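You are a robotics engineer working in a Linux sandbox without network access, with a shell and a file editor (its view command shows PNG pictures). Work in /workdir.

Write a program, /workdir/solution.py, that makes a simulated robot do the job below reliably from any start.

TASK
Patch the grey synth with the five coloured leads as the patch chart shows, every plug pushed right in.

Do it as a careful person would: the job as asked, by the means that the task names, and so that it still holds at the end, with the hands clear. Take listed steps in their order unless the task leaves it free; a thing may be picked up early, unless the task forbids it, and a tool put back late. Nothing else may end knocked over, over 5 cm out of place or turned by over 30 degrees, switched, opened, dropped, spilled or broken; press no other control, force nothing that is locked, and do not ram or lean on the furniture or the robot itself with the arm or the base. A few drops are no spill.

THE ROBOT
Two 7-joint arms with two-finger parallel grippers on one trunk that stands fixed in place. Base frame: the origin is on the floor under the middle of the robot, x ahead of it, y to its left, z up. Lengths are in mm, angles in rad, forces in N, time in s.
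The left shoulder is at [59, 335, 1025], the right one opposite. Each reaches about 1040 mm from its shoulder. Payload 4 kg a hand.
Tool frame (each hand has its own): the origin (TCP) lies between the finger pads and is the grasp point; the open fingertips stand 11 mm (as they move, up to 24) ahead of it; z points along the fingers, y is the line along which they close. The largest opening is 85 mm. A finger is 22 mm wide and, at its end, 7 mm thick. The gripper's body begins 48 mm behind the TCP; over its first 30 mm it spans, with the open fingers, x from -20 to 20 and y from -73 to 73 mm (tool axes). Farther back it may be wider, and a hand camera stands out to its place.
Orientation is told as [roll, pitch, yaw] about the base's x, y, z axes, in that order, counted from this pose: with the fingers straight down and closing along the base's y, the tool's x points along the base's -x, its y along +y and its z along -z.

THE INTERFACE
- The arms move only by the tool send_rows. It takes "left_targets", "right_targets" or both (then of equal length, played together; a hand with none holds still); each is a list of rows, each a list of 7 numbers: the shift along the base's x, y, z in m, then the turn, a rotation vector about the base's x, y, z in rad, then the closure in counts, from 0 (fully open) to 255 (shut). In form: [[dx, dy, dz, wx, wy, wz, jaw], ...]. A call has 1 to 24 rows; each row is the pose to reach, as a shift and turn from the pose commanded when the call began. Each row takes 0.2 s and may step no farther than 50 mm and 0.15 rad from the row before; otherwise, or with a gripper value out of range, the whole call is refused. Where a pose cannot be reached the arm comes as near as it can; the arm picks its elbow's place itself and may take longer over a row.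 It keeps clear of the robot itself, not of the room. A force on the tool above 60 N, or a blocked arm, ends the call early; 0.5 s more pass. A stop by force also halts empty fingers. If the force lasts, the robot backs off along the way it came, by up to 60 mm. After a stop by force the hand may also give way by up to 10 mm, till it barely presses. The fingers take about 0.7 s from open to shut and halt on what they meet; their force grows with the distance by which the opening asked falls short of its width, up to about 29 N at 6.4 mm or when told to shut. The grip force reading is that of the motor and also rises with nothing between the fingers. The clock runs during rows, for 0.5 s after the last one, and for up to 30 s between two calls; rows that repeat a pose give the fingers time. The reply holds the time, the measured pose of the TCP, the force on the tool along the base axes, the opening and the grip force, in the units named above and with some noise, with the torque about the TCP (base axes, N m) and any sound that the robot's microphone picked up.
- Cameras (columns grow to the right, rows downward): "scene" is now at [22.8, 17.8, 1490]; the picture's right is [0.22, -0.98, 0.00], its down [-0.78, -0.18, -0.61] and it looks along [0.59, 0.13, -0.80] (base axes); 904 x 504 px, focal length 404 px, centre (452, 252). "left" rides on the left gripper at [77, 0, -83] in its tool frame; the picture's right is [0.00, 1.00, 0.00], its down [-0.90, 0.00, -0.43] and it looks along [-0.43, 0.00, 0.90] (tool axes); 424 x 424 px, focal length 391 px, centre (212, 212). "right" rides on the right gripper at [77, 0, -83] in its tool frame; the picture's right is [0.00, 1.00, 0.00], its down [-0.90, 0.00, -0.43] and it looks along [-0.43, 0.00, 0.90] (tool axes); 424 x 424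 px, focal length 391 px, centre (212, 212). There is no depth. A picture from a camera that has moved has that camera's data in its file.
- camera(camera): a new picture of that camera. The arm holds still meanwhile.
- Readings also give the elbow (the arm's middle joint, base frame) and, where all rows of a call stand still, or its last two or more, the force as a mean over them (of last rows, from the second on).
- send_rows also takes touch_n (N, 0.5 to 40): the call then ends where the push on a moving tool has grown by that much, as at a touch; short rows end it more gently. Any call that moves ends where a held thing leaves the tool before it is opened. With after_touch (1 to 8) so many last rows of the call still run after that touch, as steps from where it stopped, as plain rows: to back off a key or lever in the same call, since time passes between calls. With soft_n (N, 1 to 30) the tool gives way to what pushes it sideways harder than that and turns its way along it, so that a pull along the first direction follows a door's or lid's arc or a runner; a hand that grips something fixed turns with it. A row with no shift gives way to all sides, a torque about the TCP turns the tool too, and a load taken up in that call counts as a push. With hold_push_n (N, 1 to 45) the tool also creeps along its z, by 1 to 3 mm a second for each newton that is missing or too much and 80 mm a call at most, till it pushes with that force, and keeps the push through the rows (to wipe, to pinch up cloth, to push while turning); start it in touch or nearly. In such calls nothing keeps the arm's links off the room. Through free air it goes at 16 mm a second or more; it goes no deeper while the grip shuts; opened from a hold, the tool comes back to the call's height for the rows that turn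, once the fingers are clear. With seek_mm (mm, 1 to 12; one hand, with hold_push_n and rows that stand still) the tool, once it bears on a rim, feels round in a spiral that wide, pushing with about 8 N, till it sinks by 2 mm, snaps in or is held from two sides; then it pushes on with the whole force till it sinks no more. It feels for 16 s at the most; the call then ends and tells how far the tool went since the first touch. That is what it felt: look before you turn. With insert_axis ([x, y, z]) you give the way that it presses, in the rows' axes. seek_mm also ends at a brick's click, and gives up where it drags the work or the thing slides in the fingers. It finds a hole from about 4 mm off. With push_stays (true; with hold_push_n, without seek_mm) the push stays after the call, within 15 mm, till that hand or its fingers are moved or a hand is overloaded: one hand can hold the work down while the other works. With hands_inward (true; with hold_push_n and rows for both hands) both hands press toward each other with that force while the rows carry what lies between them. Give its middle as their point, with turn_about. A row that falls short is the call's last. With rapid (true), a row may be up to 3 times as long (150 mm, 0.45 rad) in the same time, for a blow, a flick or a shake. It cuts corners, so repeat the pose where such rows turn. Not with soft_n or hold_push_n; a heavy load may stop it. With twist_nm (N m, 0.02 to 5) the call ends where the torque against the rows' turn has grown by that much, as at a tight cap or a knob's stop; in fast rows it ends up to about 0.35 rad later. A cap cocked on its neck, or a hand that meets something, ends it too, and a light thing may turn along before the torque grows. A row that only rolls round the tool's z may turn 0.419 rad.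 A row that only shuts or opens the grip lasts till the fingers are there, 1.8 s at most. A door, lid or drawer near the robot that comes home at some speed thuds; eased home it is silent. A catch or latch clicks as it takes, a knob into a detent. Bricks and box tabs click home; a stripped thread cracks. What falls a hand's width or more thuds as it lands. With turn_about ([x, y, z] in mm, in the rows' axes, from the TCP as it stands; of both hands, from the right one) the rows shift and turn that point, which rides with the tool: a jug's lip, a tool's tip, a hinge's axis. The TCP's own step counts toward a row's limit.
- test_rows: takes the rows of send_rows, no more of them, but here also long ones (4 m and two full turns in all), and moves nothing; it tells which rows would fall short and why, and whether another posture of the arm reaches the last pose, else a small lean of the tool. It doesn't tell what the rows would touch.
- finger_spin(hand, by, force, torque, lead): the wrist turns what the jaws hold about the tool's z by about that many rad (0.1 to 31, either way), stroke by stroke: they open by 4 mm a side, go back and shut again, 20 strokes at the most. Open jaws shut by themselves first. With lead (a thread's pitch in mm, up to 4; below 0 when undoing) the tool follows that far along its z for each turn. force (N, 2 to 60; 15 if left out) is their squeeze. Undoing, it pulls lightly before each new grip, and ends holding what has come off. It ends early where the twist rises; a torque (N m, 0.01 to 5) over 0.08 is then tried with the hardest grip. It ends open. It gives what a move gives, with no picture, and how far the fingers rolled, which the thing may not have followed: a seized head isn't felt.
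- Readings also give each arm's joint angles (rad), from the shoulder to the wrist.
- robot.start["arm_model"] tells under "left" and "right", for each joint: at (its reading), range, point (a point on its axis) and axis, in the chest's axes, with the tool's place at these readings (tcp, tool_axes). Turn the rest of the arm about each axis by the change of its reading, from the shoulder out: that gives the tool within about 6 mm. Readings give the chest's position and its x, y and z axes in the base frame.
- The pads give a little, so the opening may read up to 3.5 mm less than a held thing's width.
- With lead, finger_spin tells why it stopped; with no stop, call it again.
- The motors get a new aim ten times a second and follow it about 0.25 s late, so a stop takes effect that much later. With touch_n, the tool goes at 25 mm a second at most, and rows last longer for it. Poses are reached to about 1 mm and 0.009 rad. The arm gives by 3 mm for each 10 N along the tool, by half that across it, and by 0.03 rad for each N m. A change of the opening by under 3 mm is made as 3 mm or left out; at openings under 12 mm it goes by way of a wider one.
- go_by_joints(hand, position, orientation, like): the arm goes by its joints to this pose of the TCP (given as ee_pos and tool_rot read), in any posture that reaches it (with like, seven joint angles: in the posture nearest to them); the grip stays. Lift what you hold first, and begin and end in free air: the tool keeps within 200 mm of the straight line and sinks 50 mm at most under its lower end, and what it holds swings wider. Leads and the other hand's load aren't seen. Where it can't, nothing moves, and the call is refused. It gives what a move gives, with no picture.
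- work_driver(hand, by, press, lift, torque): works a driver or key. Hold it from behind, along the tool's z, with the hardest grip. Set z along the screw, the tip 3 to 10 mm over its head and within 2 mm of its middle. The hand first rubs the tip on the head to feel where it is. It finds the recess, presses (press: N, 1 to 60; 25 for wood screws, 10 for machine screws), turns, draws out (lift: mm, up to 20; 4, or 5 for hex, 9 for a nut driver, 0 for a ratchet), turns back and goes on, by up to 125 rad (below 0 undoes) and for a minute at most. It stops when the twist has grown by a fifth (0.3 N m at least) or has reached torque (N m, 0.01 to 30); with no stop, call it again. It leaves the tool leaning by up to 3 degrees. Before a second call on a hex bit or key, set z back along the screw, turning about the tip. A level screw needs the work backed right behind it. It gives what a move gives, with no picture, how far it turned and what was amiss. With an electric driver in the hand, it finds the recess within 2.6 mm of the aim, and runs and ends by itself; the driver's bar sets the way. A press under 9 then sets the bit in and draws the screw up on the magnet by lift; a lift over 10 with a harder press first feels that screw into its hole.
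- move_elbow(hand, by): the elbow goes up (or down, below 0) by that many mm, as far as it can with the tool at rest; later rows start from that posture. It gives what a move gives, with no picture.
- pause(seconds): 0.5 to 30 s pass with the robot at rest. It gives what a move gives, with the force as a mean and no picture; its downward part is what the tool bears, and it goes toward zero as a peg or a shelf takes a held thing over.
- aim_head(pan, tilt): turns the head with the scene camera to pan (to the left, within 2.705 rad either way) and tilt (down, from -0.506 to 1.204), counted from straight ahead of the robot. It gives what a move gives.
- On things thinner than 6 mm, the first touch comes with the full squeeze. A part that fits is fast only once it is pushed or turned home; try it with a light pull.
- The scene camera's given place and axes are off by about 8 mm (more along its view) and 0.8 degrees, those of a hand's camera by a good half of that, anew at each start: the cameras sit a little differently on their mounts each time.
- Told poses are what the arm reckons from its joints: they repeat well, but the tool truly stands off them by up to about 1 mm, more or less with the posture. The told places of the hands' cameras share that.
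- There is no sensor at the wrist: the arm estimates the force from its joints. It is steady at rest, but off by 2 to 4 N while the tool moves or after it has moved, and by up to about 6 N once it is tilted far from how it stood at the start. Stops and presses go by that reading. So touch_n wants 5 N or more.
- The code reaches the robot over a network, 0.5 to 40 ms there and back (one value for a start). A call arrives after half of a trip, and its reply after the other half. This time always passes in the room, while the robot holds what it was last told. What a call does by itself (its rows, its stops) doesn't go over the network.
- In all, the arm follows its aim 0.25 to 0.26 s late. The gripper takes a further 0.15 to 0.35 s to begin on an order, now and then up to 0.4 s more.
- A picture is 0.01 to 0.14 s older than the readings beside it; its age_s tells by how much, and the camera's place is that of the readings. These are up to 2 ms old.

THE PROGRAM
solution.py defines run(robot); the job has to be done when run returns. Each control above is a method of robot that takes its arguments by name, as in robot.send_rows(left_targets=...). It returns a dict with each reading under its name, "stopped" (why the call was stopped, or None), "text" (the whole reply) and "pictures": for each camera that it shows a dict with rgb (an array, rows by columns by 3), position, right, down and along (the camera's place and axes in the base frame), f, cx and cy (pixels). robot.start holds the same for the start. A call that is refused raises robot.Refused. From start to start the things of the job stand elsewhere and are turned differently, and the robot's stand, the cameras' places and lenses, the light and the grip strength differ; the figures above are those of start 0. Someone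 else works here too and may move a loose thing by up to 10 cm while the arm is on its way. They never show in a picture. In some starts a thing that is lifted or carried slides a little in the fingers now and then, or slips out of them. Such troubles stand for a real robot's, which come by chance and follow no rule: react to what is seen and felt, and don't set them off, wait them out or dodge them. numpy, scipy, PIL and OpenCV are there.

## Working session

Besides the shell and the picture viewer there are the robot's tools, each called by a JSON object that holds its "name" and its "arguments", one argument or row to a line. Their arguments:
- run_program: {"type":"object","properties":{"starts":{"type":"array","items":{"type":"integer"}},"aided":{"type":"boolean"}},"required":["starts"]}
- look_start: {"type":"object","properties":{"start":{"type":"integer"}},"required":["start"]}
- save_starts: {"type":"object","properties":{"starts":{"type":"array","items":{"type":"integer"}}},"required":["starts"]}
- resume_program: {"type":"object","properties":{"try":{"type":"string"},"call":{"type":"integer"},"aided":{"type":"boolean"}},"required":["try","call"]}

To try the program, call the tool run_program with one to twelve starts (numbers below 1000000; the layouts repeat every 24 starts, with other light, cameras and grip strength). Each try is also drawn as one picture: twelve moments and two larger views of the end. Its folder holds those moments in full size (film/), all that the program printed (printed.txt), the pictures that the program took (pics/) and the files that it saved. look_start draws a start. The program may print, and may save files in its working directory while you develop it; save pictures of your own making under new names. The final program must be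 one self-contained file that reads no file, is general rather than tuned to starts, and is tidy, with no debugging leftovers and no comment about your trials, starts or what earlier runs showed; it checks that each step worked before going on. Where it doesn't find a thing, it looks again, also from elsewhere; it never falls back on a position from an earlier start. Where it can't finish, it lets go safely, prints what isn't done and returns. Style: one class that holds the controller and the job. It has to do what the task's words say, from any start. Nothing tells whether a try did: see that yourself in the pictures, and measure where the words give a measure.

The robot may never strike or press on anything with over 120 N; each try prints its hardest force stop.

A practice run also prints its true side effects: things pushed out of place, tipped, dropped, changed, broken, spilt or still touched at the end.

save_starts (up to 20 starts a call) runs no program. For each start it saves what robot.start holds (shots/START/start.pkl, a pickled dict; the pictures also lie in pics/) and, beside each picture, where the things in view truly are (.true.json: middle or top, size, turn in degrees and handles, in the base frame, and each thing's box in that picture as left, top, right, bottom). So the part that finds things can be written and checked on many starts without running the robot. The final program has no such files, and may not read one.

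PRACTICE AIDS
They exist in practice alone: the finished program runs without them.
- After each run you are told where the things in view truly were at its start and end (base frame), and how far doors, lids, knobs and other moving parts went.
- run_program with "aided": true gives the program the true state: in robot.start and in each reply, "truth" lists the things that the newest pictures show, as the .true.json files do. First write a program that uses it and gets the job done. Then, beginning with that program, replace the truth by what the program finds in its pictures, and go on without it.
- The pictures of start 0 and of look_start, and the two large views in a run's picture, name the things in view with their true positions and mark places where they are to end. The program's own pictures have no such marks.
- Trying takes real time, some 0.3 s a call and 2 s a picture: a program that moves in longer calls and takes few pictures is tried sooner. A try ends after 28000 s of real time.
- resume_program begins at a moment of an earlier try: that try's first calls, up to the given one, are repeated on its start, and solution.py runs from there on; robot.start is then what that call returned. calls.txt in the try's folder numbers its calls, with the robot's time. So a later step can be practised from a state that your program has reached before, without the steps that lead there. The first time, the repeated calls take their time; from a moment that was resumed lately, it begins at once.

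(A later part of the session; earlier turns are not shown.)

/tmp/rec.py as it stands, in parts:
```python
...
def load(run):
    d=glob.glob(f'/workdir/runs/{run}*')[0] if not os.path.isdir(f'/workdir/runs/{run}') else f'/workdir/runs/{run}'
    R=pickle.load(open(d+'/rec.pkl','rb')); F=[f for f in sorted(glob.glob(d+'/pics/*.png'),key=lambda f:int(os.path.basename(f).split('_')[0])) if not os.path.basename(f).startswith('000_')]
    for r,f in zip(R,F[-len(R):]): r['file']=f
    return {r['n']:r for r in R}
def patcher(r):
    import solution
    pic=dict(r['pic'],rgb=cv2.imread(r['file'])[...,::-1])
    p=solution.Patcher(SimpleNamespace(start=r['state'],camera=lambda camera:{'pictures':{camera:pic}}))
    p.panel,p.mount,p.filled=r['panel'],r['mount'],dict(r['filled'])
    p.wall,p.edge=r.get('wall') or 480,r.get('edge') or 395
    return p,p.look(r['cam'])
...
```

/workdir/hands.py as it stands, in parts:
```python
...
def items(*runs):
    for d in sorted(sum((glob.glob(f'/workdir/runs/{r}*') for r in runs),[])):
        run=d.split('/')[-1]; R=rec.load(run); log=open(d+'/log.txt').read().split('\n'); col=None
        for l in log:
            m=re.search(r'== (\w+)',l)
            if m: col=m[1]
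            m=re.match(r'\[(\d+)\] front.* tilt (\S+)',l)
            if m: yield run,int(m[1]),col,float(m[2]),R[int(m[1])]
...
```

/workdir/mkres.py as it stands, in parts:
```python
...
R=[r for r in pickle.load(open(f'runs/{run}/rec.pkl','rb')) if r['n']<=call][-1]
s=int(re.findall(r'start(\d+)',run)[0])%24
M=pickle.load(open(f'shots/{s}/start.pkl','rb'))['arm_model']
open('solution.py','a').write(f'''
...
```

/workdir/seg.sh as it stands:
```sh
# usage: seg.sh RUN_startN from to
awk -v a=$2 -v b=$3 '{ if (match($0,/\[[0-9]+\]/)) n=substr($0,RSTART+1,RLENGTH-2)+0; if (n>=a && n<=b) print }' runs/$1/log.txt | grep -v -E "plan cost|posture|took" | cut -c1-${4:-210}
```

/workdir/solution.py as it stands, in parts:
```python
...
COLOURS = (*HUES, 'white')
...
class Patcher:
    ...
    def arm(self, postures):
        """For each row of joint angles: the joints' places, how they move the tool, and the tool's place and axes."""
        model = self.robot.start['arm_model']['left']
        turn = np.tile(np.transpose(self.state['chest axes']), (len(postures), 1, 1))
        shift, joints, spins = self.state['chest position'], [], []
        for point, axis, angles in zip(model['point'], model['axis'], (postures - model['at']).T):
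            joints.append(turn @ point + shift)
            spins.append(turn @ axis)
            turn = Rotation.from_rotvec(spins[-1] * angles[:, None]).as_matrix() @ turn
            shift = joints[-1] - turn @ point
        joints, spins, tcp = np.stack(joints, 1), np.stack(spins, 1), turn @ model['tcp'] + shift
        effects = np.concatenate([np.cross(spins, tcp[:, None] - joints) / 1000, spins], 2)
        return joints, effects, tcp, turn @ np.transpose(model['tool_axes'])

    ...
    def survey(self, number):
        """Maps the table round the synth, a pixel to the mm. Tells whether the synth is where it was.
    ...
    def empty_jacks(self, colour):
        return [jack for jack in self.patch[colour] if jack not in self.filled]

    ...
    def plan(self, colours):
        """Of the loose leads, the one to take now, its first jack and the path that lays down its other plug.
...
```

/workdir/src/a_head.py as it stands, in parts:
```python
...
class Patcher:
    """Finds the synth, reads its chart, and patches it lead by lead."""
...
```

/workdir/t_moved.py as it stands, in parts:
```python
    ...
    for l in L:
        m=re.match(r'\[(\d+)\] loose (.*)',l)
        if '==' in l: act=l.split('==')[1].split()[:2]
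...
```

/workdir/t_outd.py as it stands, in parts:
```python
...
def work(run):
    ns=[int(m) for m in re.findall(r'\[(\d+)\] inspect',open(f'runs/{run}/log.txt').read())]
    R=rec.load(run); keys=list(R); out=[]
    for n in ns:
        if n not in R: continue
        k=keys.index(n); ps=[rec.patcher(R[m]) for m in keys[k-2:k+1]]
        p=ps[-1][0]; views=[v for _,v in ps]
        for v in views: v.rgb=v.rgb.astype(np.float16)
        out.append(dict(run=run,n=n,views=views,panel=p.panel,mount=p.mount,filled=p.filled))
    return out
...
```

```bash
cd /workdir; grep -l leant runs/036_*/log.txt; for d in runs/036_*; do echo "## $d"; grep -E "\] +elbow|ROCK CUT|NOT ARR|stalled|MISPRED|JOINTS OFF|stopped|again|Trace|\] end" $d/log.txt | grep -v -E "^\[[24]\] " | cut -c1-170; done
```

```text
## runs/036_start200008
   [4] JOINTS OFF [-1.   -0.02 -0.93  1.63 -0.02  1.52  0.08] [ 0.18 -0.    0.17  0.   -0.   -0.   -0.  ]
   [8] JOINTS OFF [ 0.69  0.01 -0.23  2.21  1.06  0.7  -1.7 ] [-0.17  0.01 -0.17 -0.01  0.    0.01 -0.  ]
[14]    elbow -7 -> -12 1
[66]    MISPREDICTED [-0.42  0.07 -0.43  2.14  0.08  0.42 -0.07] [-0.73  0.1  -0.77  2.13  0.18  0.42 -0.16]
[101]    MISPREDICTED [-0.47  0.07 -0.49  2.14  0.09  0.42 -0.08] [-0.78  0.11 -0.83  2.13  0.21  0.43 -0.19]
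[141]    MISPREDICTED [-0.11  0.06 -0.11  2.15  0.01  0.42 -0.  ] [-0.51  0.08 -0.54  2.14  0.13  0.42 -0.12]
[175]    MISPREDICTED [ 0.46  0.04  0.49  2.17 -0.08  0.42  0.09] [ 0.12  0.05  0.14  2.15 -0.03  0.42  0.04]
[177]    elbow -5 -> -57 3
[197]    elbow 49 -> -2 8
[224]    MISPREDICTED [ 1.23  0.15  0.67  2.07  0.37  0.54 -0.86] [ 1.49  0.18  0.98  2.08  0.22  0.52 -0.71]
[300]    MISPREDICTED [ 0.4   0.15 -0.27  2.04  0.63  0.62 -1.13] [ 0.79  0.14  0.16  2.05  0.52  0.59 -1.02]
[334]    MISPREDICTED [ 0.31  0.05  0.33  2.16 -0.06  0.42  0.07] [-0.05  0.05 -0.04  2.16  0.    0.41  0.01]
   [347] stopped in row 6 (left hand): the held thing left the tool; the commanded pose is now the measured one ['heard: pop, thud', 'stopped in row 6 (left hand): the he
[347]    NOT ARRIVED [ 508.2   193.71 1090.      0.      0.      0.5 ] [542.36 194.8  890.37  -0.39  -0.01   0.32] [ 0.5   0.35  0.36  2.   -0.4   0.53  0.53] [192.1, 265
[347]    stalled [-1.3 -1.2  0.1] 0.0
[360]    MISPREDICTED [ 0.64  0.52 -0.44  1.54 -2.33 -0.97  1.72] [ 0.45  0.6  -0.78  1.54 -2.13 -1.1   1.59]
[378]    elbow -6 -> -51 6
[390]    elbow 120 -> 42 8
[417]    MISPREDICTED [ 1.2   0.15  0.63  2.07  0.38  0.55 -0.88] [ 1.48  0.18  0.97  2.08  0.24  0.52 -0.73]
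[434]    elbow -26 -> -26 0
   [462] JOINTS OFF [-0.05 -0.03 -0.01  1.65 -0.    1.52  0.04] [ 0.17 -0.    0.16  0.01  0.01 -0.   -0.01]
[463] end 942.0 real 877 elbow -109 10
## runs/036_start200012
[1]    elbow 16 -> -17 2
   [6] JOINTS OFF [-1.   -0.02 -0.93  1.63 -0.01  1.52  0.07] [ 0.32 -0.01  0.32  0.01 -0.   -0.   -0.  ]
[10]    MISPREDICTED [-0.06  0.23 -0.73  2.01  1.21  0.62 -1.55] [ 0.22  0.18 -0.38  2.03  1.13  0.53 -1.5 ]
   [354] stopped in row 8 (left hand): the force on the tool changed by as much as was asked; the commanded pose now li []
[354]    NOT ARRIVED [ 597.98  375.22 1090.      0.03    0.      0.5 ] [ 590.47   21.42 1089.55   -0.     -0.      0.5 ] [ 1.01  0.37  0.43  1.36  0.16  1.03 -0.7 ] [147.
[354]    stalled [ 1.   2.  -1.7] 11.5
[355]    NOT ARRIVED [ 508.24  -96.93 1089.55   -2.26    0.01    0.26] [ 511.59  -93.92 1085.12   -2.26    0.      0.25] [ 0.55  0.9  -0.16  0.28 -0.13  1.96  1.55] [344.
[357]    NOT ARRIVED [508.24 -96.93 756.    -2.26   0.01   0.26] [ 503.79 -100.74  762.72   -2.27    0.01    0.27] [ 0.51  1.01 -0.16  1.15 -0.16  1.01  1.76] [372.9, 163
   [358] stopped in row 2 (left hand): the force on the tool changed by as much as was asked; the commanded pose now li []
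[358]    NOT ARRIVED [508.24 -96.93 740.    -2.26   0.01   0.26] [ 504.06 -101.81  760.52   -2.27    0.01    0.27] [ 0.51  1.01 -0.16  1.14 -0.15  1.02  1.76] [375.1, 161
[358]    stalled [-1.   0.2  2. ] 12.0
[387]    elbow -18 -> -59 2
[536]    MISPREDICTED [ 0.48  0.66 -0.51  1.32 -2.3  -1.    1.91] [ 0.33  0.75 -0.83  1.31 -2.07 -1.15  1.8 ]
[551]    elbow -1 -> -57 3
[561]    elbow 47 -> -53 5
[628] end 1274.2 real 1360 elbow -120 10
## runs/036_start200016
   [4] JOINTS OFF [-1.   -0.02 -0.93  1.63 -0.01  1.52  0.07] [ 0.25 -0.    0.24  0.    0.   -0.   -0.01]
[8]    MISPREDICTED [ 0.17  0.37 -0.87  1.89  1.27  0.96 -1.77] [ 0.47  0.28 -0.45  1.9   1.13  0.81 -1.68]
[20]    MISPREDICTED [-0.18  0.25 -0.48  1.95  0.5   0.51 -0.64] [-0.41  0.3  -0.78  1.94  0.7   0.57 -0.82]
[427] end 895.9 real 893 elbow -107 10
## runs/036_start200017
[1]    elbow 12 -> -21 3
   [7] JOINTS OFF [-1.   -0.02 -0.93  1.63 -0.01  1.52  0.07] [ 0.28 -0.    0.27  0.01  0.    0.   -0.01]
[327]    NOT ARRIVED [554.48 156.1  754.3   -0.52   0.     0.  ] [556.   155.3  758.1   -0.53  -0.     0.  ] [ 0.38  0.85  0.08  1.56 -0.1   0.73  0.27] [356.0, 216.0, 13
[328]    NOT ARRIVED [556.22 155.67 920.    -0.53   0.     0.  ] [554.7  156.5  915.8   -0.53  -0.    -0.  ] [ 0.4   0.62  0.12  1.42 -0.08  1.1   0.26] [287.0, 239.0, 13
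[435]    NOT ARRIVED [529.51  -3.23 920.    -0.17   0.     0.78] [524.3  -12.5  923.6   -0.17  -0.01   0.78] [ 1.1   0.51  0.3   2.   -1.63 -0.33  1.03] [159.0, 149.0, 13
   [437] JOINTS OFF [-0.05 -0.03 -0.01  1.65 -0.    1.52  0.04] [ 0.15 -0.01  0.15  0.01  0.01 -0.   -0.  ]
[438] end 911.8 real 867 elbow -120 10
## runs/036_start200018
[1]    elbow 40 -> -47 5
   [9] JOINTS OFF [-1.   -0.02 -0.93  1.63 -0.02  1.52  0.07] [ 0.26 -0.    0.26  0.01 -0.   -0.   -0.  ]
[13]    MISPREDICTED [ 0.43  0.53 -0.77  1.65  1.24  1.23 -1.87] [ 0.65  0.45 -0.41  1.66  1.09  1.08 -1.79]
[25]    MISPREDICTED [-0.02  0.22 -0.41  1.98  0.53  0.53 -0.76] [-0.36  0.29 -0.85  1.97  0.78  0.62 -0.98]
[108]    elbow 2 -> -55 4
[118]    elbow 70 -> 70 0
[119]    elbow 70 -> 70 0
[119]    stalled [-2.9  0.9  1.6] 12.0
[119]    elbow -1 -> -1 0
   [123] stopped in row 4 (left hand): the force on the tool changed by as much as was asked; the commanded pose now li []
[123]    NOT ARRIVED [730.43 320.97 740.     0.06  -0.     0.52] [732.73 319.37 747.     0.06  -0.     0.54] [ 0.43  0.92  0.61  1.79 -1.67  0.36  1.35] [367.9, 195.1, 12
[123]    stalled [-2.5  0.1  2. ] 12.0
[280]    NOT ARRIVED [679.97 -10.77 920.     0.24   0.     0.24] [680.4  -11.4  925.     0.25   0.     0.25] [ 0.63  0.95  0.15  0.77  0.06  1.25 -0.82] [340.0, 132.2, 12
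[418]    elbow -6 -> -30 1
[551] end 1103.2 real 1034 elbow -113 10
## runs/036_start200019
[1]    elbow 48 -> -51 6
   [10] JOINTS OFF [-1.   -0.02 -0.93  1.63 -0.01  1.52  0.07] [ 0.28 -0.    0.28  0.01 -0.   -0.   -0.01]
[412]    elbow -35 -> -35 0
   [438] JOINTS OFF [-0.05 -0.03 -0.01  1.65 -0.    1.52  0.04] [ 0.24 -0.01  0.23  0.01  0.01 -0.   -0.  ]
[439] end 914.9 real 879 elbow -100 10
## runs/036_start200020
   [4] JOINTS OFF [-1.   -0.02 -0.93  1.63 -0.01  1.52  0.07] [ 0.19 -0.    0.18  0.01  0.   -0.   -0.01]
[423] end 892.8 real 860 elbow -126 10
## runs/036_start200021
[1]    elbow 10 -> -6 1
   [5] JOINTS OFF [-1.   -0.02 -0.93  1.63 -0.02  1.52  0.07] [ 0.21 -0.    0.2   0.    0.01  0.   -0.01]
[23]    MISPREDICTED [ 0.61  0.57 -0.28  1.42 -2.45 -0.9   1.95] [ 0.43  0.62 -0.6   1.42 -2.24 -1.01  1.82]
   [400] JOINTS OFF [-0.05 -0.03 -0.01  1.65 -0.    1.52  0.04] [ 0.2  -0.01  0.2   0.01  0.   -0.   -0.  ]
[401] end 863.7 real 843 elbow -124 10
## runs/036_start200022
[1]    elbow 34 -> 4 2
   [6] JOINTS OFF [-1.   -0.02 -0.93  1.63 -0.02  1.52  0.08] [ 0.25 -0.    0.25  0.   -0.   -0.   -0.01]
[216]    MISPREDICTED [ 0.22  0.11  0.22  2.09 -0.05  0.42  0.03] [-0.07  0.12 -0.09  2.08  0.06  0.42 -0.07]
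[252]    MISPREDICTED [ 0.86  0.46 -0.05  2.06  0.66  0.56 -1.67] [ 1.11  0.47  0.28  2.07  0.41  0.49 -1.43]
[308]    MISPREDICTED [ 0.63  0.16 -0.01  2.03  0.56  0.6  -1.05] [ 0.93  0.16  0.33  2.03  0.45  0.57 -0.95]
[347]    MISPREDICTED [ 0.21  0.11  0.21  2.09 -0.05  0.42  0.03] [-0.07  0.12 -0.1   2.08  0.06  0.43 -0.07]
   [426] JOINTS OFF [-0.05 -0.03 -0.01  1.65 -0.    1.52  0.04] [ 0.22 -0.    0.21  0.01  0.01 -0.   -0.01]
[427] end 905.3 real 874 elbow -113 10
## runs/036_start200023
[1]    elbow 8 -> -55 4
   [8] JOINTS OFF [-1.   -0.02 -0.93  1.63 -0.01  1.52  0.07] [ 0.36 -0.01  0.34  0.01  0.   -0.   -0.01]
   [447] JOINTS OFF [ 0.32  0.16  0.1   2.5   0.06 -0.57 -0.88] [ 0.64  0.54  0.41 -0.26 -0.36  0.17  0.55]
   [454] JOINTS OFF [-0.05 -0.03 -0.01  1.65 -0.    1.52  0.04] [ 0.15 -0.    0.15 -0.    0.    0.01 -0.01]
[455] end 960.3 real 932 elbow -130 10
## runs/036_start200024
[1]    elbow -3 -> -57 3
   [7] JOINTS OFF [-1.   -0.02 -0.93  1.63 -0.01  1.52  0.08] [ 0.18 -0.    0.17  0.    0.   -0.   -0.01]
   [480] JOINTS OFF [-0.05 -0.03 -0.01  1.65 -0.    1.52  0.04] [ 0.17 -0.01  0.16  0.    0.01 -0.   -0.01]
[481] end 1000.8 real 911 elbow -134 10
## runs/036_start200032
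[1]    elbow 16 -> -53 4
   [8] JOINTS OFF [-1.   -0.02 -0.93  1.63 -0.01  1.52  0.07] [ 0.29 -0.    0.28  0.    0.01 -0.   -0.01]
   [12] JOINTS OFF [ 1.45  0.06  0.62  2.17  1.03  0.63 -1.63] [-0.19  0.   -0.2  -0.01  0.01  0.02 -0.01]
[71]    MISPREDICTED [ 0.22  0.05  0.23  2.16 -0.04  0.42  0.05] [-0.15  0.06 -0.15  2.15  0.02  0.41 -0.01]
[103]    MISPREDICTED [-0.01  0.06 -0.01  2.15 -0.    0.42  0.01] [-0.43  0.07 -0.45  2.14  0.11  0.41 -0.1 ]
[144]    MISPREDICTED [-0.13  0.06 -0.14  2.15  0.02  0.42 -0.02] [-0.57  0.09 -0.6   2.14  0.13  0.41 -0.12]
[177]    MISPREDICTED [ 0.44  0.05  0.46  2.16 -0.08  0.42  0.08] [ 0.12  0.05  0.13  2.15 -0.03  0.41  0.03]
[179]    elbow -7 -> -57 3
[199]    elbow 43 -> -1 8
[282]    elbow -34 -> -36 1
[302]    MISPREDICTED [ 0.44  0.15 -0.24  2.04  0.63  0.62 -1.12] [ 0.8   0.14  0.17  2.05  0.52  0.58 -1.02]
[341]    MISPREDICTED [ 0.29  0.05  0.31  2.16 -0.06  0.42  0.06] [-0.07  0.06 -0.06  2.15 -0.01  0.42  0.02]
[362]    MISPREDICTED [ 0.87  0.14  0.25  2.06  0.49  0.57 -0.99] [ 1.26  0.16  0.7   2.07  0.35  0.54 -0.85]
[384]    elbow 66 -> -47 5
[408]    MISPREDICTED [ 1.31  0.16  0.77  2.07  0.32  0.54 -0.82] [ 1.55  0.21  1.07  2.07  0.14  0.53 -0.64]
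[425]    elbow -26 -> -26 0
[452] end 951.0 real 910 elbow -106 10
```

```bash
cd /workdir && sh seg.sh 036_start200008 300 395 230 | grep -v -E " push | probe "; ls runs/036_start200008/*.png | head -40
```

```text
[300]    MISPREDICTED [ 0.4   0.15 -0.27  2.04  0.63  0.62 -1.13] [ 0.79  0.14  0.16  2.05  0.52  0.59 -1.02]
[303] loose R(-67, 76, -31) R(-104, 55, -30) Y(73, 184, -95)
[303] == yellow 4 (73, 184, -95) room 38 landing None
[306] close [((72, 183, -95), 1.0, 39)] 1
[309] down [-1.   -0.31  0.36  0.    0.    0.  ] [ 1.2  1.8 -0.5]
[311] shut 12.1
[314]    follow [-0.12  0.36  0.06] [0.16 1.11 1.4 ]
[334]    MISPREDICTED [ 0.31  0.05  0.33  2.16 -0.06  0.42  0.07] [-0.05  0.05 -0.04  2.16  0.    0.41  0.01]
[335] loose R(-67, 76, -31) R(-103, 55, -30)
[335] == red 9 (-67, 76, -31) room 19 landing [-222.  105.  360.]
[338] close [((-67, 77, -31), 0.93, 18), ((-103, 54, -31), 0.83, 0)] 1
[343] down [-0.29 -0.15 -0.14 -0.01  0.    0.  ] [-0.1 -1.2  0.2]
[345] shut 12.1
   [347] stopped in row 6 (left hand): the held thing left the tool; the commanded pose is now the measured one ['heard: pop, thud', 'stopped in row 6 (left hand): the held thing left the tool; the commanded pose is now the measur
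[347]    NOT ARRIVED [ 508.2   193.71 1090.      0.      0.      0.5 ] [542.36 194.8  890.37  -0.39  -0.01   0.32] [ 0.5   0.35  0.36  2.   -0.4   0.53  0.53] [192.1, 265.0, 1419.0]
[347]    stalled [-1.3 -1.2  0.1] 0.0
[359]    follow [ 0.09 -0.2   0.08] [0.11 0.33 0.1  0.05 0.14 0.44 0.45 0.44 1.25]
[359] inspect w13:0.0 w6:0.0 g10:0.0 g5:-0.2 b11:0.0 b3:-0.2 y7:-0.5 y4:-0.2
[360]    MISPREDICTED [ 0.64  0.52 -0.44  1.54 -2.33 -0.97  1.72] [ 0.45  0.6  -0.78  1.54 -2.13 -1.1   1.59]
[366] loose R(-67, 63, -25) R(-122, 42, -20)
[366] == red 9 (-122, 42, -20) room 28 landing [-162.  105.  360.]
[369] close [((-67, 63, -25), 0.91, 11), ((-123, 43, -19), 0.99, 22)] 1
[374] down [-0.59 -0.54 -0.04  0.    0.    0.  ] [0.2 2.6 0.5]
[376] shut 12.1
[378]    elbow -6 -> -51 6
[390]    follow [ 0.1   0.07 -0.01] [0.21 0.03 0.07 0.16]
[390]    elbow 120 -> 42 8
runs/036_start200008/film.png
runs/036_start200008/map028.png
runs/036_start200008/map067.png
runs/036_start200008/map102.png
runs/036_start200008/map142.png
runs/036_start200008/map176.png
runs/036_start200008/map228.png
runs/036_start200008/map262.png
runs/036_start200008/map303.png
runs/036_start200008/map335.png
runs/036_start200008/map366.png
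runs/036_start200008/map421.png
```

```bash
cd /workdir && sh seg.sh 036_start200012 335 392 230 | grep -v -E " push | probe "; echo; grep -E "^\[(9[0-9]|1[012][0-9])\]" runs/036_start200018/log.txt | grep -v -E " push | probe |plan cost" | cut -c1-230; cat mp.py rec.py
```

```text
[341] loose R(114, 207, 167) R(225, 193, -131)
[341] == red 9 (225, 193, -131) room 96 landing [-223.  105.  360.]
[344] close [((226, 192, -131), 1.0, 96), ((114, 207, 167), 0.98, 58)] 1
[348] down [ 0.4   0.05  0.06  0.    0.   -0.  ] [-0.5  0.6  1.8]
[350] shut 12.0
   [354] stopped in row 8 (left hand): the force on the tool changed by as much as was asked; the commanded pose now li []
[354]    NOT ARRIVED [ 597.98  375.22 1090.      0.03    0.      0.5 ] [ 590.47   21.42 1089.55   -0.     -0.      0.5 ] [ 1.01  0.37  0.43  1.36  0.16  1.03 -0.7 ] [147.2, 201.0, 1415.9]
[354]    stalled [ 1.   2.  -1.7] 11.5
[355]    NOT ARRIVED [ 508.24  -96.93 1089.55   -2.26    0.01    0.26] [ 511.59  -93.92 1085.12   -2.26    0.      0.25] [ 0.55  0.9  -0.16  0.28 -0.13  1.96  1.55] [344.1, 162.0, 1285.9]
[357]    NOT ARRIVED [508.24 -96.93 756.    -2.26   0.01   0.26] [ 503.79 -100.74  762.72   -2.27    0.01    0.27] [ 0.51  1.01 -0.16  1.15 -0.16  1.01  1.76] [372.9, 163.2, 1251.0]
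   [358] stopped in row 2 (left hand): the force on the tool changed by as much as was asked; the commanded pose now li []
[358]    NOT ARRIVED [508.24 -96.93 740.    -2.26   0.01   0.26] [ 504.06 -101.81  760.52   -2.27    0.01    0.27] [ 0.51  1.01 -0.16  1.14 -0.15  1.02  1.76] [375.1, 161.8, 1248.1]
[358]    stalled [-1.   0.2  2. ] 12.0
[368] loose R(246, 208, -137) R(104, 148, 121)
[368] == red 9 (246, 208, -137) room 44 landing [-162.   45.  360.]
[371] close [((245, 206, -136), 0.89, 40), ((104, 148, 121), 0.79, 0)] 1
[376] down [ 0.45  0.36 -0.04 -0.    0.   -0.  ] [-1.1 -2.6  4.2]
[378] shut 12.0
[387]    follow [ 0.24 -0.26 -0.09] [0.18 0.07 0.16 0.14]
[387]    elbow -18 -> -59 2

[101] loose R(-190, 92, -26) R(-152, 110, -26) Y(21, 137, -37) Y(-12, 112, -38) G(-207, -68, -10) G(-248, -75, -10) W(-64, 108, -30) W(-99, 87, -30)
[101] == green 10 (-248, -75, -10) room 35 landing [144. 105. 360.]
[101]    posture 1 -> 2 [ 0.5   0.73  0.73  1.7  -0.81  0.62  0.54]
[104] close [((-248, -74, -11), 0.99, 35), ((-207, -66, -10), 0.98, 37)] 1
[108]    elbow 2 -> -55 4
[113] down [-0.4   0.31  0.54 -0.01 -0.    0.  ] [ 0.2 -0.2  0.4]
[115] shut 12.0
[118]    elbow 70 -> 70 0
[119]    elbow 70 -> 70 0
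[119]    stalled [-2.9  0.9  1.6] 12.0
[119]    elbow -1 -> -1 0
[123]    NOT ARRIVED [730.43 320.97 740.     0.06  -0.     0.52] [732.73 319.37 747.     0.06  -0.     0.54] [ 0.43  0.92  0.61  1.79 -1.67  0.36  1.35] [367.9, 195.1, 1276.9]
[123]    stalled [-2.5  0.1  2. ] 12.0
[126]    posture 26 -> 65 [ 0.84  0.2   0.62  2.01  0.02  0.46 -0.28]
[129]    posture 38 -> 64 [ 0.98  0.44  0.37  1.65  0.26  0.68 -0.84]
import cv2,numpy as np,sys,re
ims=[]
for a in sys.argv[2:]:
    run,n=a.split(':'); im=cv2.imread(f'runs/{run[:3]}_start{run[4:]}/map{int(n):03d}.png')[150:600,130:830]
    cv2.putText(im,a,(3,16),0,0.6,(255,255,0),1); im[-1]=im[:,-1]=128; ims.append(cv2.resize(im,None,fx=0.7,fy=0.7,interpolation=cv2.INTER_AREA))
c=int(sys.argv[1]); ims+=[ims[0]*0]*(-len(ims)%c)
cv2.imwrite('v/a.png',np.vstack([np.hstack(ims[i:i+c]) for i in range(0,len(ims),c)]))
import pickle,glob,cv2,numpy as np,sys,os
from types import SimpleNamespace
def load(run):
    d=glob.glob(f'/workdir/runs/{run}*')[0] if not os.path.isdir(f'/workdir/runs/{run}') else f'/workdir/runs/{run}'
    R=pickle.load(open(d+'/rec.pkl','rb')); F=[f for f in sorted(glob.glob(d+'/pics/*.png'),key=lambda f:int(os.path.basename(f).split('_')[0])) if not os.path.basename(f).startswith('000_')]
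    for r,f in zip(R,F[-len(R):]): r['file']=f
    return {r['n']:r for r in R}
def patcher(r):
    import solution
    pic=dict(r['pic'],rgb=cv2.imread(r['file'])[...,::-1])
    p=solution.Patcher(SimpleNamespace(start=r['state'],camera=lambda camera:{'pictures':{camera:pic}}))
    p.panel,p.mount,p.filled=r['panel'],r['mount'],dict(r['filled'])
    p.wall,p.edge=r.get('wall') or 480,r.get('edge') or 395
    return p,p.look(r['cam'])
if __name__=='__main__':
    R=load(sys.argv[1])
    if len(sys.argv)==2: print(list(R)); sys.exit()
    cols,sc=int(sys.argv[2]),float(sys.argv[3]); ims=[]
    for n in map(int,sys.argv[4:]):
        n=max(k for k in R if k<=n); im=cv2.resize(cv2.imread(R[n]['file']),None,fx=sc,fy=sc,interpolation=cv2.INTER_AREA if sc<1 else cv2.INTER_CUBIC)
        im=np.clip(im*1.25,0,255).astype(np.uint8)
        cv2.putText(im,str(n),(4,14),0,0.5,(0,255,255),1); ims.append(im)
    H=max(i.shape[0] for i in ims); W=max(i.shape[1] for i in ims); m=np.zeros(((len(ims)+cols-1)//cols*H,cols*W,3),np.uint8)
    for k,i in enumerate(ims): m[k//cols*H:k//cols*H+i.shape[0],k%cols*W:k%cols*W+i.shape[1]]=i
    cv2.imwrite('/workdir/v/a.png',m)
```

```bash
cd /workdir && python3 rec.py 036_start200008 2 1.3 333 338 363 369 && cp v/a.png v/b.png && python3 mp.py 2 036_200008:335 036_200008:366 036_200012:341 036_200012:368
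```

```text
(no output)
```

View /workdir/v/b.png

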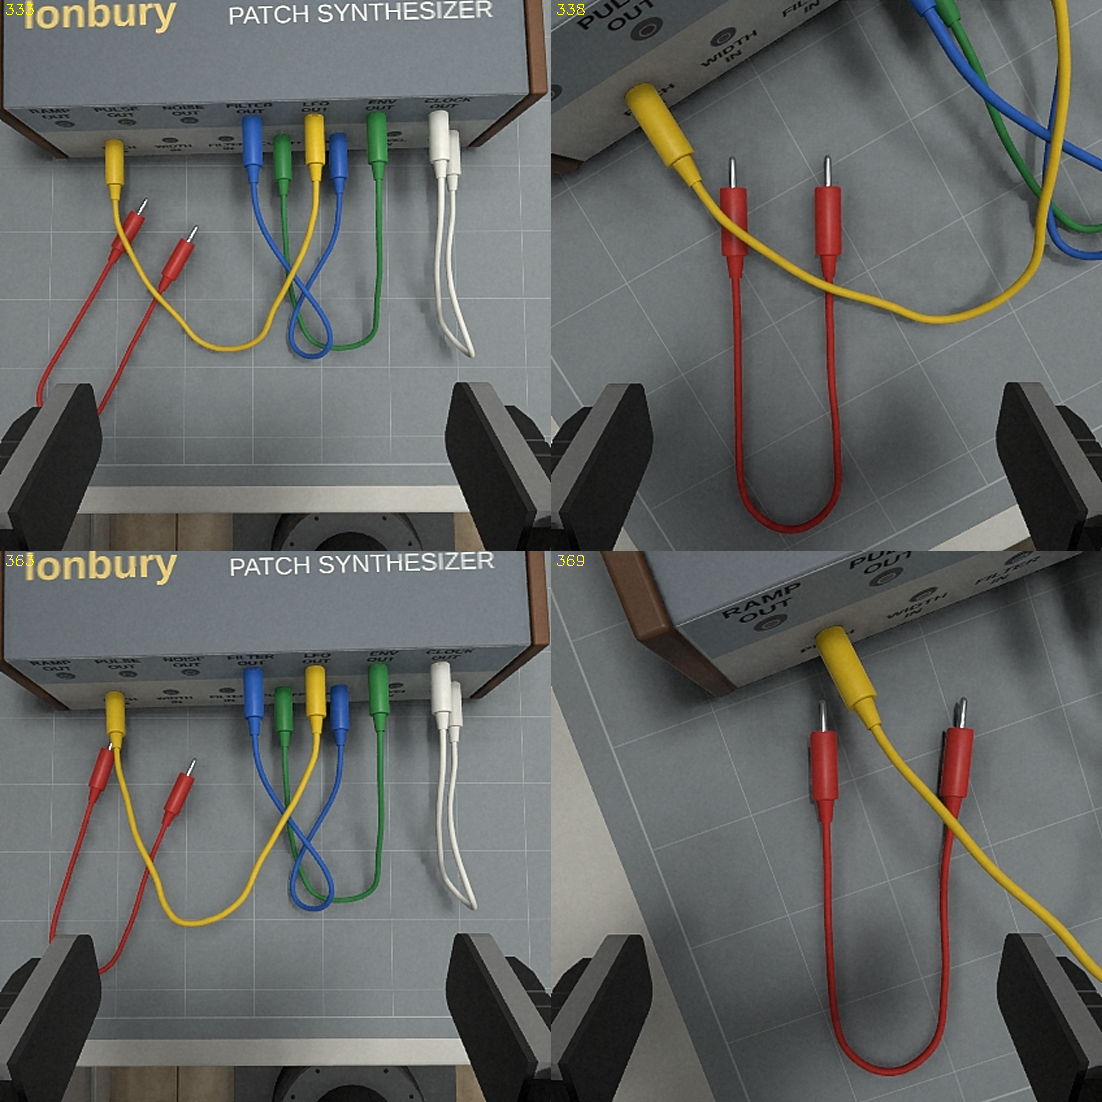

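View /workdir/v/a.png

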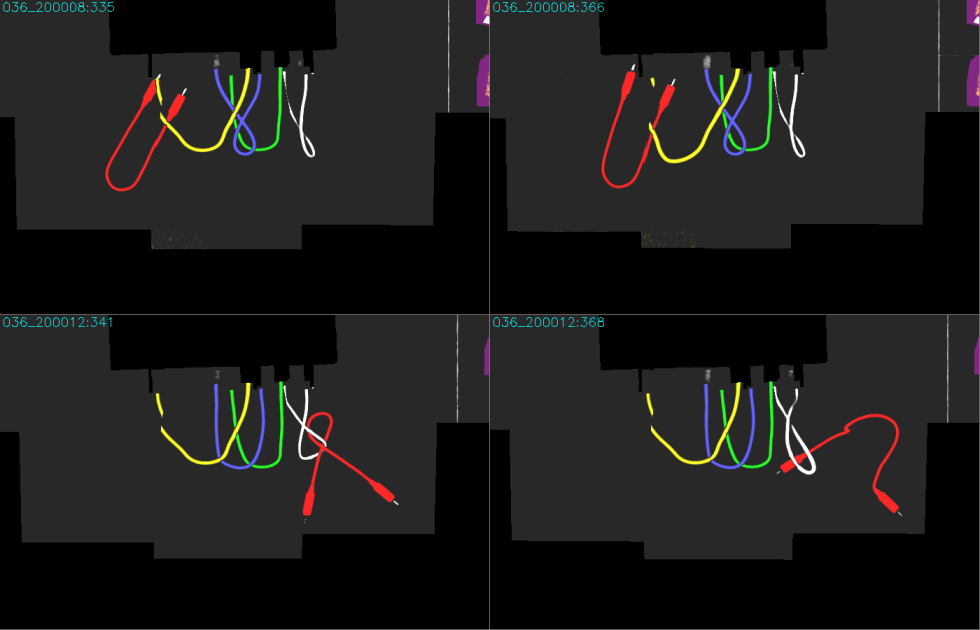

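```bash
cd /workdir && for d in runs/02[4-9]_* runs/03[0-6]_*; do [ -f $d/log.txt ] || continue; s=${d##*start}; awk -v d="${d#runs/} L$((s%24))" '/\] == /{last=$0} /stopped in row/{why=substr($0,index($0,"hand):")+7,22)} /NOT ARRIVED/{na=$0; sub(/^[^[]*\[[^[]*\[[^[]*/,"",na)} /stalled/{print d, "|", substr(last,1,48), "|", why, "|", substr(na,1,24), "|", substr($0,1,45); why=""; na=""}' $d/log.txt; done | cut -c1-200; ls -d runs/02[4-9]_* runs/03[0-6]_* | wc -l
```

```text
024_start67 L19 | [225] == red 9 (-137, 84, -19) room 34 landing [ |  |  | [244]    stalled [-0.1  0.6  2.9] 12.1
025_start64 L16 | [301] == red 9 (-67, 76, -30) room 20 landing [- | the force on the tool  | [549.21 196.02 871.49  - | [312]    stalled [ 2.8 -1.1 -4.2] 11.9
025_start64 L16 | [324] == red 9 (-67, 75, -27) room 25 landing [- | the force on the tool  | [549.53 197.96 877.9   - | [335]    stalled [ 3.8 -1.7 -6.3] 11.5
025_start68 L20 | [353] == red lay | the force on the tool  | [590.5  212.3  776.4   - | [367]    stalled [ 2.5 -1.9  0.4] 2.4
032_start1072 L16 | [404] == red 9 (-66, 78, -25) room 21 landing [- | the force on the tool  | [545.31 195.7  887.72  - | [416]    stalled [-0.4  1.1 -1. ] 12.2
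032_start150201 L9 | [322] == white lay |  | [ 519.9   199.2  1009.6  | [336]    stalled [-1.  -0.6 -0.3] 0.9
033_start150376 L16 | [332] == red 9 (-68, 77, -31) room 20 landing [- | the force on the tool  | [545.23 195.35 887.36  - | [342]    stalled [ 0.   0.7 -1.2] 12.1
033_start150376 L16 | [354] == red 9 (-64, 74, -30) room 27 landing [1 | the force on the tool  | [549.29 193.5  882.85  - | [366]    stalled [ 3.4 -0.3 -3.4] 11.5
033_start150376 L16 | [400] == red 9 (-211, 0, -16) room 100 landing [ | the arm was blocked (u |  | [444]    stalled [ 0.1  0.5 -1.8] 12.1
033_start150476 L20 | [335] == red 9 (225, 209, -141) room 100 landing | the force on the tool  | [ 595.43  191.31 1089.71 | [349]    stalled [ 1.4  0.9 -6.8] 12.6
033_start150476 L20 | [335] == red 9 (225, 209, -141) room 100 landing | the force on the tool  | [487.95 -95.63 757.68  - | [356]    stalled [ 0.6  1.8 -0.8] 11.5
036_start200008 L16 | [335] == red 9 (-67, 76, -31) room 19 landing [- | the held thing left th | [542.36 194.8  890.37  - | [347]    stalled [-1.3 -1.2  0.1] 0.0
036_start200012 L20 | [341] == red 9 (225, 193, -131) room 96 landing  | the force on the tool  | [ 590.47   21.42 1089.55 | [354]    stalled [ 1.   2.  -1.7] 11.5
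036_start200012 L20 | [341] == red 9 (225, 193, -131) room 96 landing  | the force on the tool  | [ 504.06 -101.81  760.52 | [358]    stalled [-1.   0.2  2. ] 12.0
036_start200018 L2 | [101] == green 10 (-248, -75, -10) room 35 landi |  |  | [119]    stalled [-2.9  0.9  1.6] 12.0
036_start200018 L2 | [101] == green 10 (-248, -75, -10) room 35 landi | the force on the tool  | [732.73 319.37 747.      | [123]    stalled [-2.5  0.1  2. ] 12.0
78
```

```bash
cd /workdir && cat > t_plan.py <<'EOF'
# replays the last survey before each plan of a run and prints what the present planner would do
import sys,re,pickle,numpy as np,rec,solution
from solution import *
def replay(run,n,R=None):
    R=R or rec.load(run); ns=[k for k in R if k<=n][-3:]
    p,_=rec.patcher(R[ns[-1]]); p.note=lambda *a,**k:None
    s=int(re.findall(r'start(\d+)',run)[0])%24
    p.robot.start=dict(p.robot.start,arm_model=pickle.load(open(f'shots/{s}/start.pkl','rb'))['arm_model'])
    p.patch={'red':(0,9),'yellow':(4,7),'green':(5,10),'blue':(3,11),'white':(6,13)}
    views=[rec.patcher(R[k])[1] for k in ns]
    p.look_from=lambda *a,**k:views
    p.survey(0)
    return p
def plans(run):
    log=open(f'runs/{run}/log.txt').read()
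    return [int(m) for m in re.findall(r'\[(\d+)\] loose',log)]
if __name__=='__main__':
    run=sys.argv[1]; R=rec.load(run)
    for n in plans(run):
        p=replay(run,n,R)
        if len(p.filled)%2: continue
        left=[c for c in COLOURS if p.empty_jacks(c)]; order=[]
        out=[]; p.note=lambda *a,**k:out.append(a)
        step=p.plan(left)
        print(n,len(p.filled),step[:2],out)
EOF
python3 t_plan.py 036_start200008; grep -E "\] == " runs/036_start200008/log.txt | cut -c1-100; python3 mp.py 2 036_200008:28 036_200008:102 036_200008:176 036_200008:262 036_200012:$(grep -m1 -o -E "^\[[0-9]+\] loose" runs/036_start200012/log.txt | tr -dc 0-9);  grep -E "\] == " runs/036_start200012/log.txt | cut -c1-100
```

```text
28 0 ('white', 13) [('plan cost', 2.08)]
102 2 ('green', 10) [('plan cost', 1.74)]
176 4 ('blue', 11) [('plan cost', 1.42)]
262 6 ('yellow', 7) [('plan cost', 0.9)]
335 8 ('red', 9) [('plan cost', 0.5)]
366 8 ('red', 9) [('plan cost', 0.36)]
[28] == white 13 (5, 80, -4) room 36 landing [-71. 105. 360.]
[67] == white 6 (-26, 189, 92) room 78 landing None
[102] == green 10 (-229, -63, -21) room 35 landing [204. 105. 360.]
[142] == green 5 (175, 183, -95) room 49 landing None
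[176] == blue 11 (219, 85, 32) room 28 landing [242. 105. 360.]
[228] == blue 3 (211, 183, -93) room 81 landing None
[262] == yellow 7 (201, -12, 29) room 35 landing [ 90. 105. 360.]
[303] == yellow 4 (73, 184, -95) room 38 landing None
[335] == red 9 (-67, 76, -31) room 19 landing [-222.  105.  360.]
[366] == red 9 (-122, 42, -20) room 28 landing [-162.  105.  360.]
[421] == red 0 (-131, 191, 113) room 62 landing None
[29] == white 13 (-5, 52, -33) room 37 landing [-11. 135. 360.]
[68] == white 6 (24, 128, 99) room 46 landing None
[102] == green 5 (-178, 112, -19) room 37 landing [-127.  105.  360.]
[139] == green 10 (-104, 184, 105) room 100 landing None
[175] == blue 11 (209, 58, 14) room 36 landing [-147.  105.  360.]
[212] == blue 3 (-117, 185, 94) room 100 landing None
[247] == yellow 4 (126, 177, 46) room 24 landing [-166.  105.  360.]
[284] == yellow 7 (-131, 189, 100) room 100 landing None
[319] == red lay
[341] == red 9 (225, 193, -131) room 96 landing [-223.  105.  360.]
[368] == red 9 (246, 208, -137) room 44 landing [-162.   45.  360.]
[542] == red 9 (-4, 166, 106) room 16 landing [180. 105. 360.]
[587] == red 0 (155, 219, -142) room 56 landing None
```

View /workdir/v/a.png

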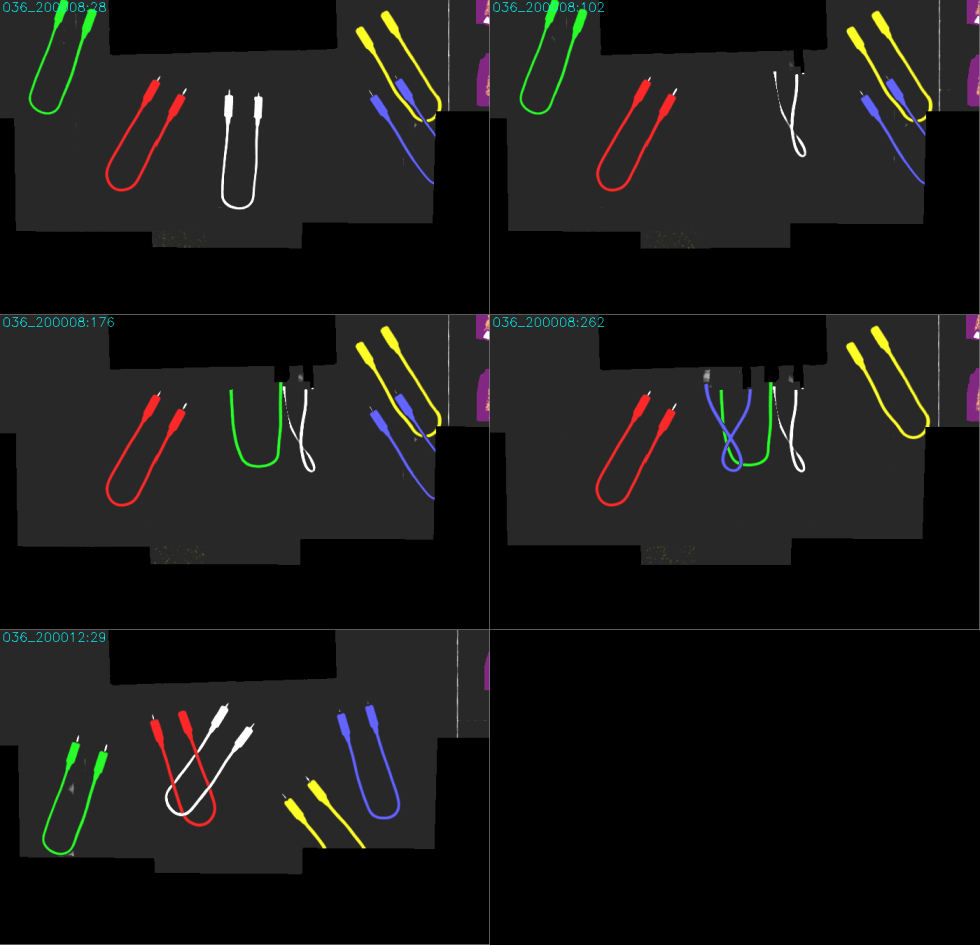

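```bash
cd /workdir && sh seg.sh 036_start200012 386 545 150 | awk '/ probe /{n++; if(n>4) next} !/ probe /{if(n>4) print "   (" n " probes)"; n=0} {print}'; python3 rec.py 036_start200012 3 0.9 371 387 535 539 551 561; sh seg.sh 036_start200012 315 341 200
```

```text
[387]    follow [ 0.24 -0.26 -0.09] [0.18 0.07 0.16 0.14]
[387]    elbow -18 -> -59 2
[395]  probe 0.0 0.0 0.26 [ 2.21  0.94 -0.59] [-9.5  1.3  1.4] roll -0.52
[400]  probe 0.0 2.0 0.26 [2.33 0.3  2.25] [-11.5   2.7   3.2] roll -0.52
[405]  probe 0.0 -2.0 0.26 [ 2.05  0.6  -3.01] [-8.3  0.8  1.3] roll -0.52
[410]  probe -1.8 1.0 0.26 [ 2.41 -1.78  1.1 ] [-8.   3.   3.6] roll -0.52
   (27 probes)
[535]    follow [-0.06  0.07 -0.03] [0.08 0.23 0.15 0.04 0.   0.24 0.33 0.18 0.37]
[535] inspect w13:0.5 w6:0.8 g5:0.0 g10:0.0 b11:0.0 b3:-0.2 y4:-0.2 y7:-0.2
[536]    MISPREDICTED [ 0.48  0.66 -0.51  1.32 -2.3  -1.    1.91] [ 0.33  0.75 -0.83  1.31 -2.07 -1.15  1.8 ]
[542] loose R(249, 204, -123) R(-4, 166, 106)
[542] == red 9 (-4, 166, 106) room 16 landing [180. 105. 360.]
[544] close [((-4, 166, 105), 1.0, 16), ((249, 204, -123), 0.97, 100)] 1
[319] loose R(58, 195, 154) R(44, 194, 154)
[319] == red lay
[321] pinch at (81, 154, -26) (81, 152, -26) 0.0
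[326] down [-0.18 -0.4   0.4   0.    0.01 -0.  ] [-3.5  1.   0.9]
[329] tow 1.9 [ 81. 152.] [ 81. 152.] [ 85. 143.] [217. 184.]
[341] loose R(114, 207, 167) R(225, 193, -131)
[341] == red 9 (225, 193, -131) room 96 landing [-223.  105.  360.]
```

View /workdir/v/a.png

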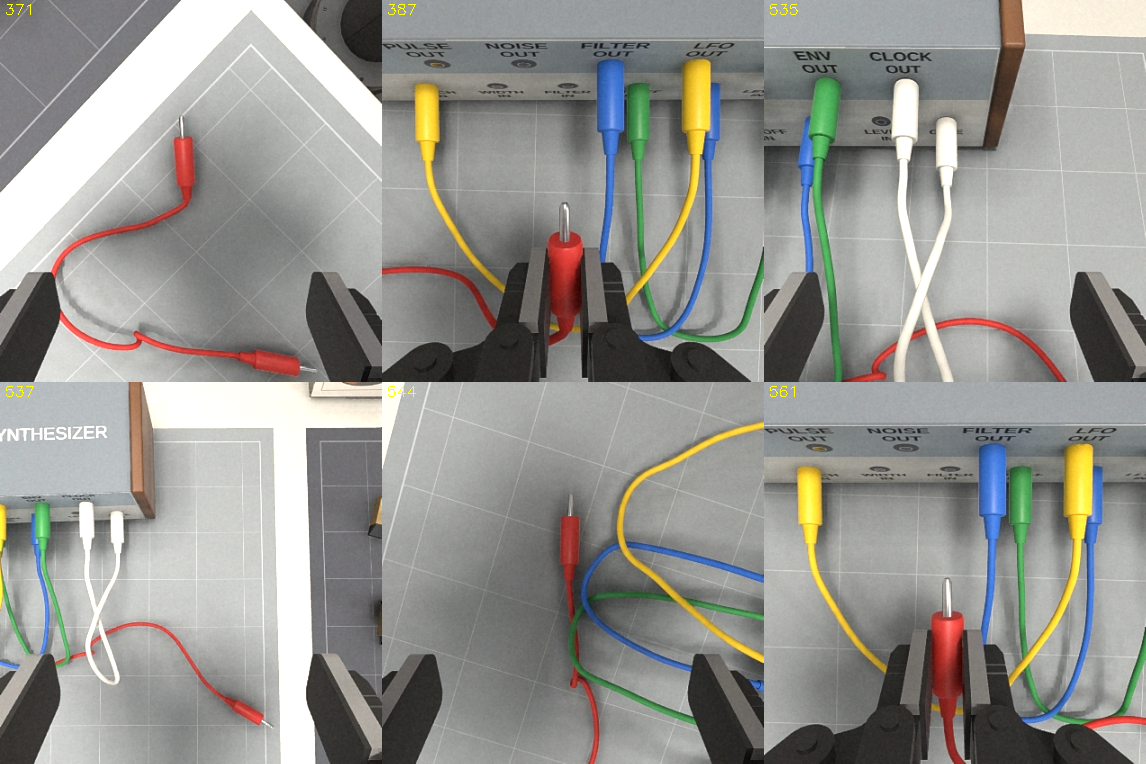

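```bash
cd /workdir && cat > t_plan2.py <<'EOF'
# for every first plan of the runs: planned order, and which plugs end up with a loop over their tail
import sys,glob,os,pickle,numpy as np,rec,t_plan
from solution import *
from multiprocessing import Pool
def get(run):
    R=rec.load(run); out=[]
    for n in t_plan.plans(run):
        try: p=t_plan.replay(run,n,R)
        except Exception as e: continue
        if len(p.filled)%2: continue
        out.append((run,n,{k:getattr(p,k) for k in ('map','panel','mount','filled','wall','edge','patch','state')},p.robot.start))
    return out
if __name__=='__main__':
    runs=[os.path.basename(d) for d in sorted(glob.glob('runs/03[236]_*')) if os.path.exists(d+'/rec.pkl')]
    with Pool(os.cpu_count()) as P: A=sum(P.map(get,runs),[])
    for a in A: a[2]['map'].layers={k:v.astype(np.float16) for k,v in a[2]['map'].layers.items()}; a[2]['map'].points=None; a[2]['map'].slant=a[2]['map'].slant.astype(np.float16)
    pickle.dump(A,open('/tmp/maps.pkl','wb')); print(len(A))
EOF
nproc; time python3 t_plan2.py; ls -la /tmp/maps.pkl
```

```text
2
Still running in the background as job /tmp/bash_jobs.1000/b6c720b602ec (pid 12279).
```

```bash
cd /workdir; ps aux | grep t_plan2 | head -5; free -g
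```

```text
agent    12633  0.0  0.0   4320  2604 ?        S    00:44   0:00 grep t_plan2
               total        used        free      shared  buff/cache   available
Mem:               3           1           2           0           0           2
Swap:              0           0           0
```

```bash
cd /workdir && kill -- -$(cat /tmp/bash_jobs.1000/b6c720b602ec/pid); mkdir -p /tmp/maps && cat > t_plan2.py <<'EOF'
# saves the map before every plan of the runs given
import sys,glob,os,pickle,gzip,numpy as np,rec,t_plan,solution
def save(run):
    R=rec.load(run)
    for n in t_plan.plans(run):
        ns=[k for k in R if k<=n]
        if len(R[ns[-1]]['filled'])%2: continue
        p=t_plan.replay(run,n,R); m=p.map
        d={k:getattr(p,k) for k in ('panel','mount','filled','wall','edge','patch','state')}
        pickle.dump((d,p.robot.start,m.corner,{k:np.uint8(np.clip(v,0,1)*255) for k,v in m.layers.items()},m.slant.astype(np.float16)),gzip.open(f'/tmp/maps/{run}_{n:03d}.gz','wb',1))
def load(f):
    from types import SimpleNamespace
    d,start,corner,layers,slant=pickle.load(gzip.open(f)); p=solution.Patcher(SimpleNamespace(start=start)); p.__dict__.update(d); p.note=lambda *a,**k:None
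    x,y=np.meshgrid(np.arange(620)+corner[0],np.arange(900)+corner[1])
    p.map=SimpleNamespace(corner=corner,layers={k:v/np.float32(255) for k,v in layers.items()},slant=slant.astype(float),points=np.dstack([x,y,np.full(x.shape,736.)]))
    return p
if __name__=='__main__':
    for run in sys.argv[1:]: save(run)
EOF
time (ls runs | grep -E "^03[236]_" | timeout 550 xargs -P2 -n3 python3 t_plan2.py); ls /tmp/maps | wc -l
```

```text
242
real	0m55.009s
user	1m37.624s
sys	0m3.914s
```

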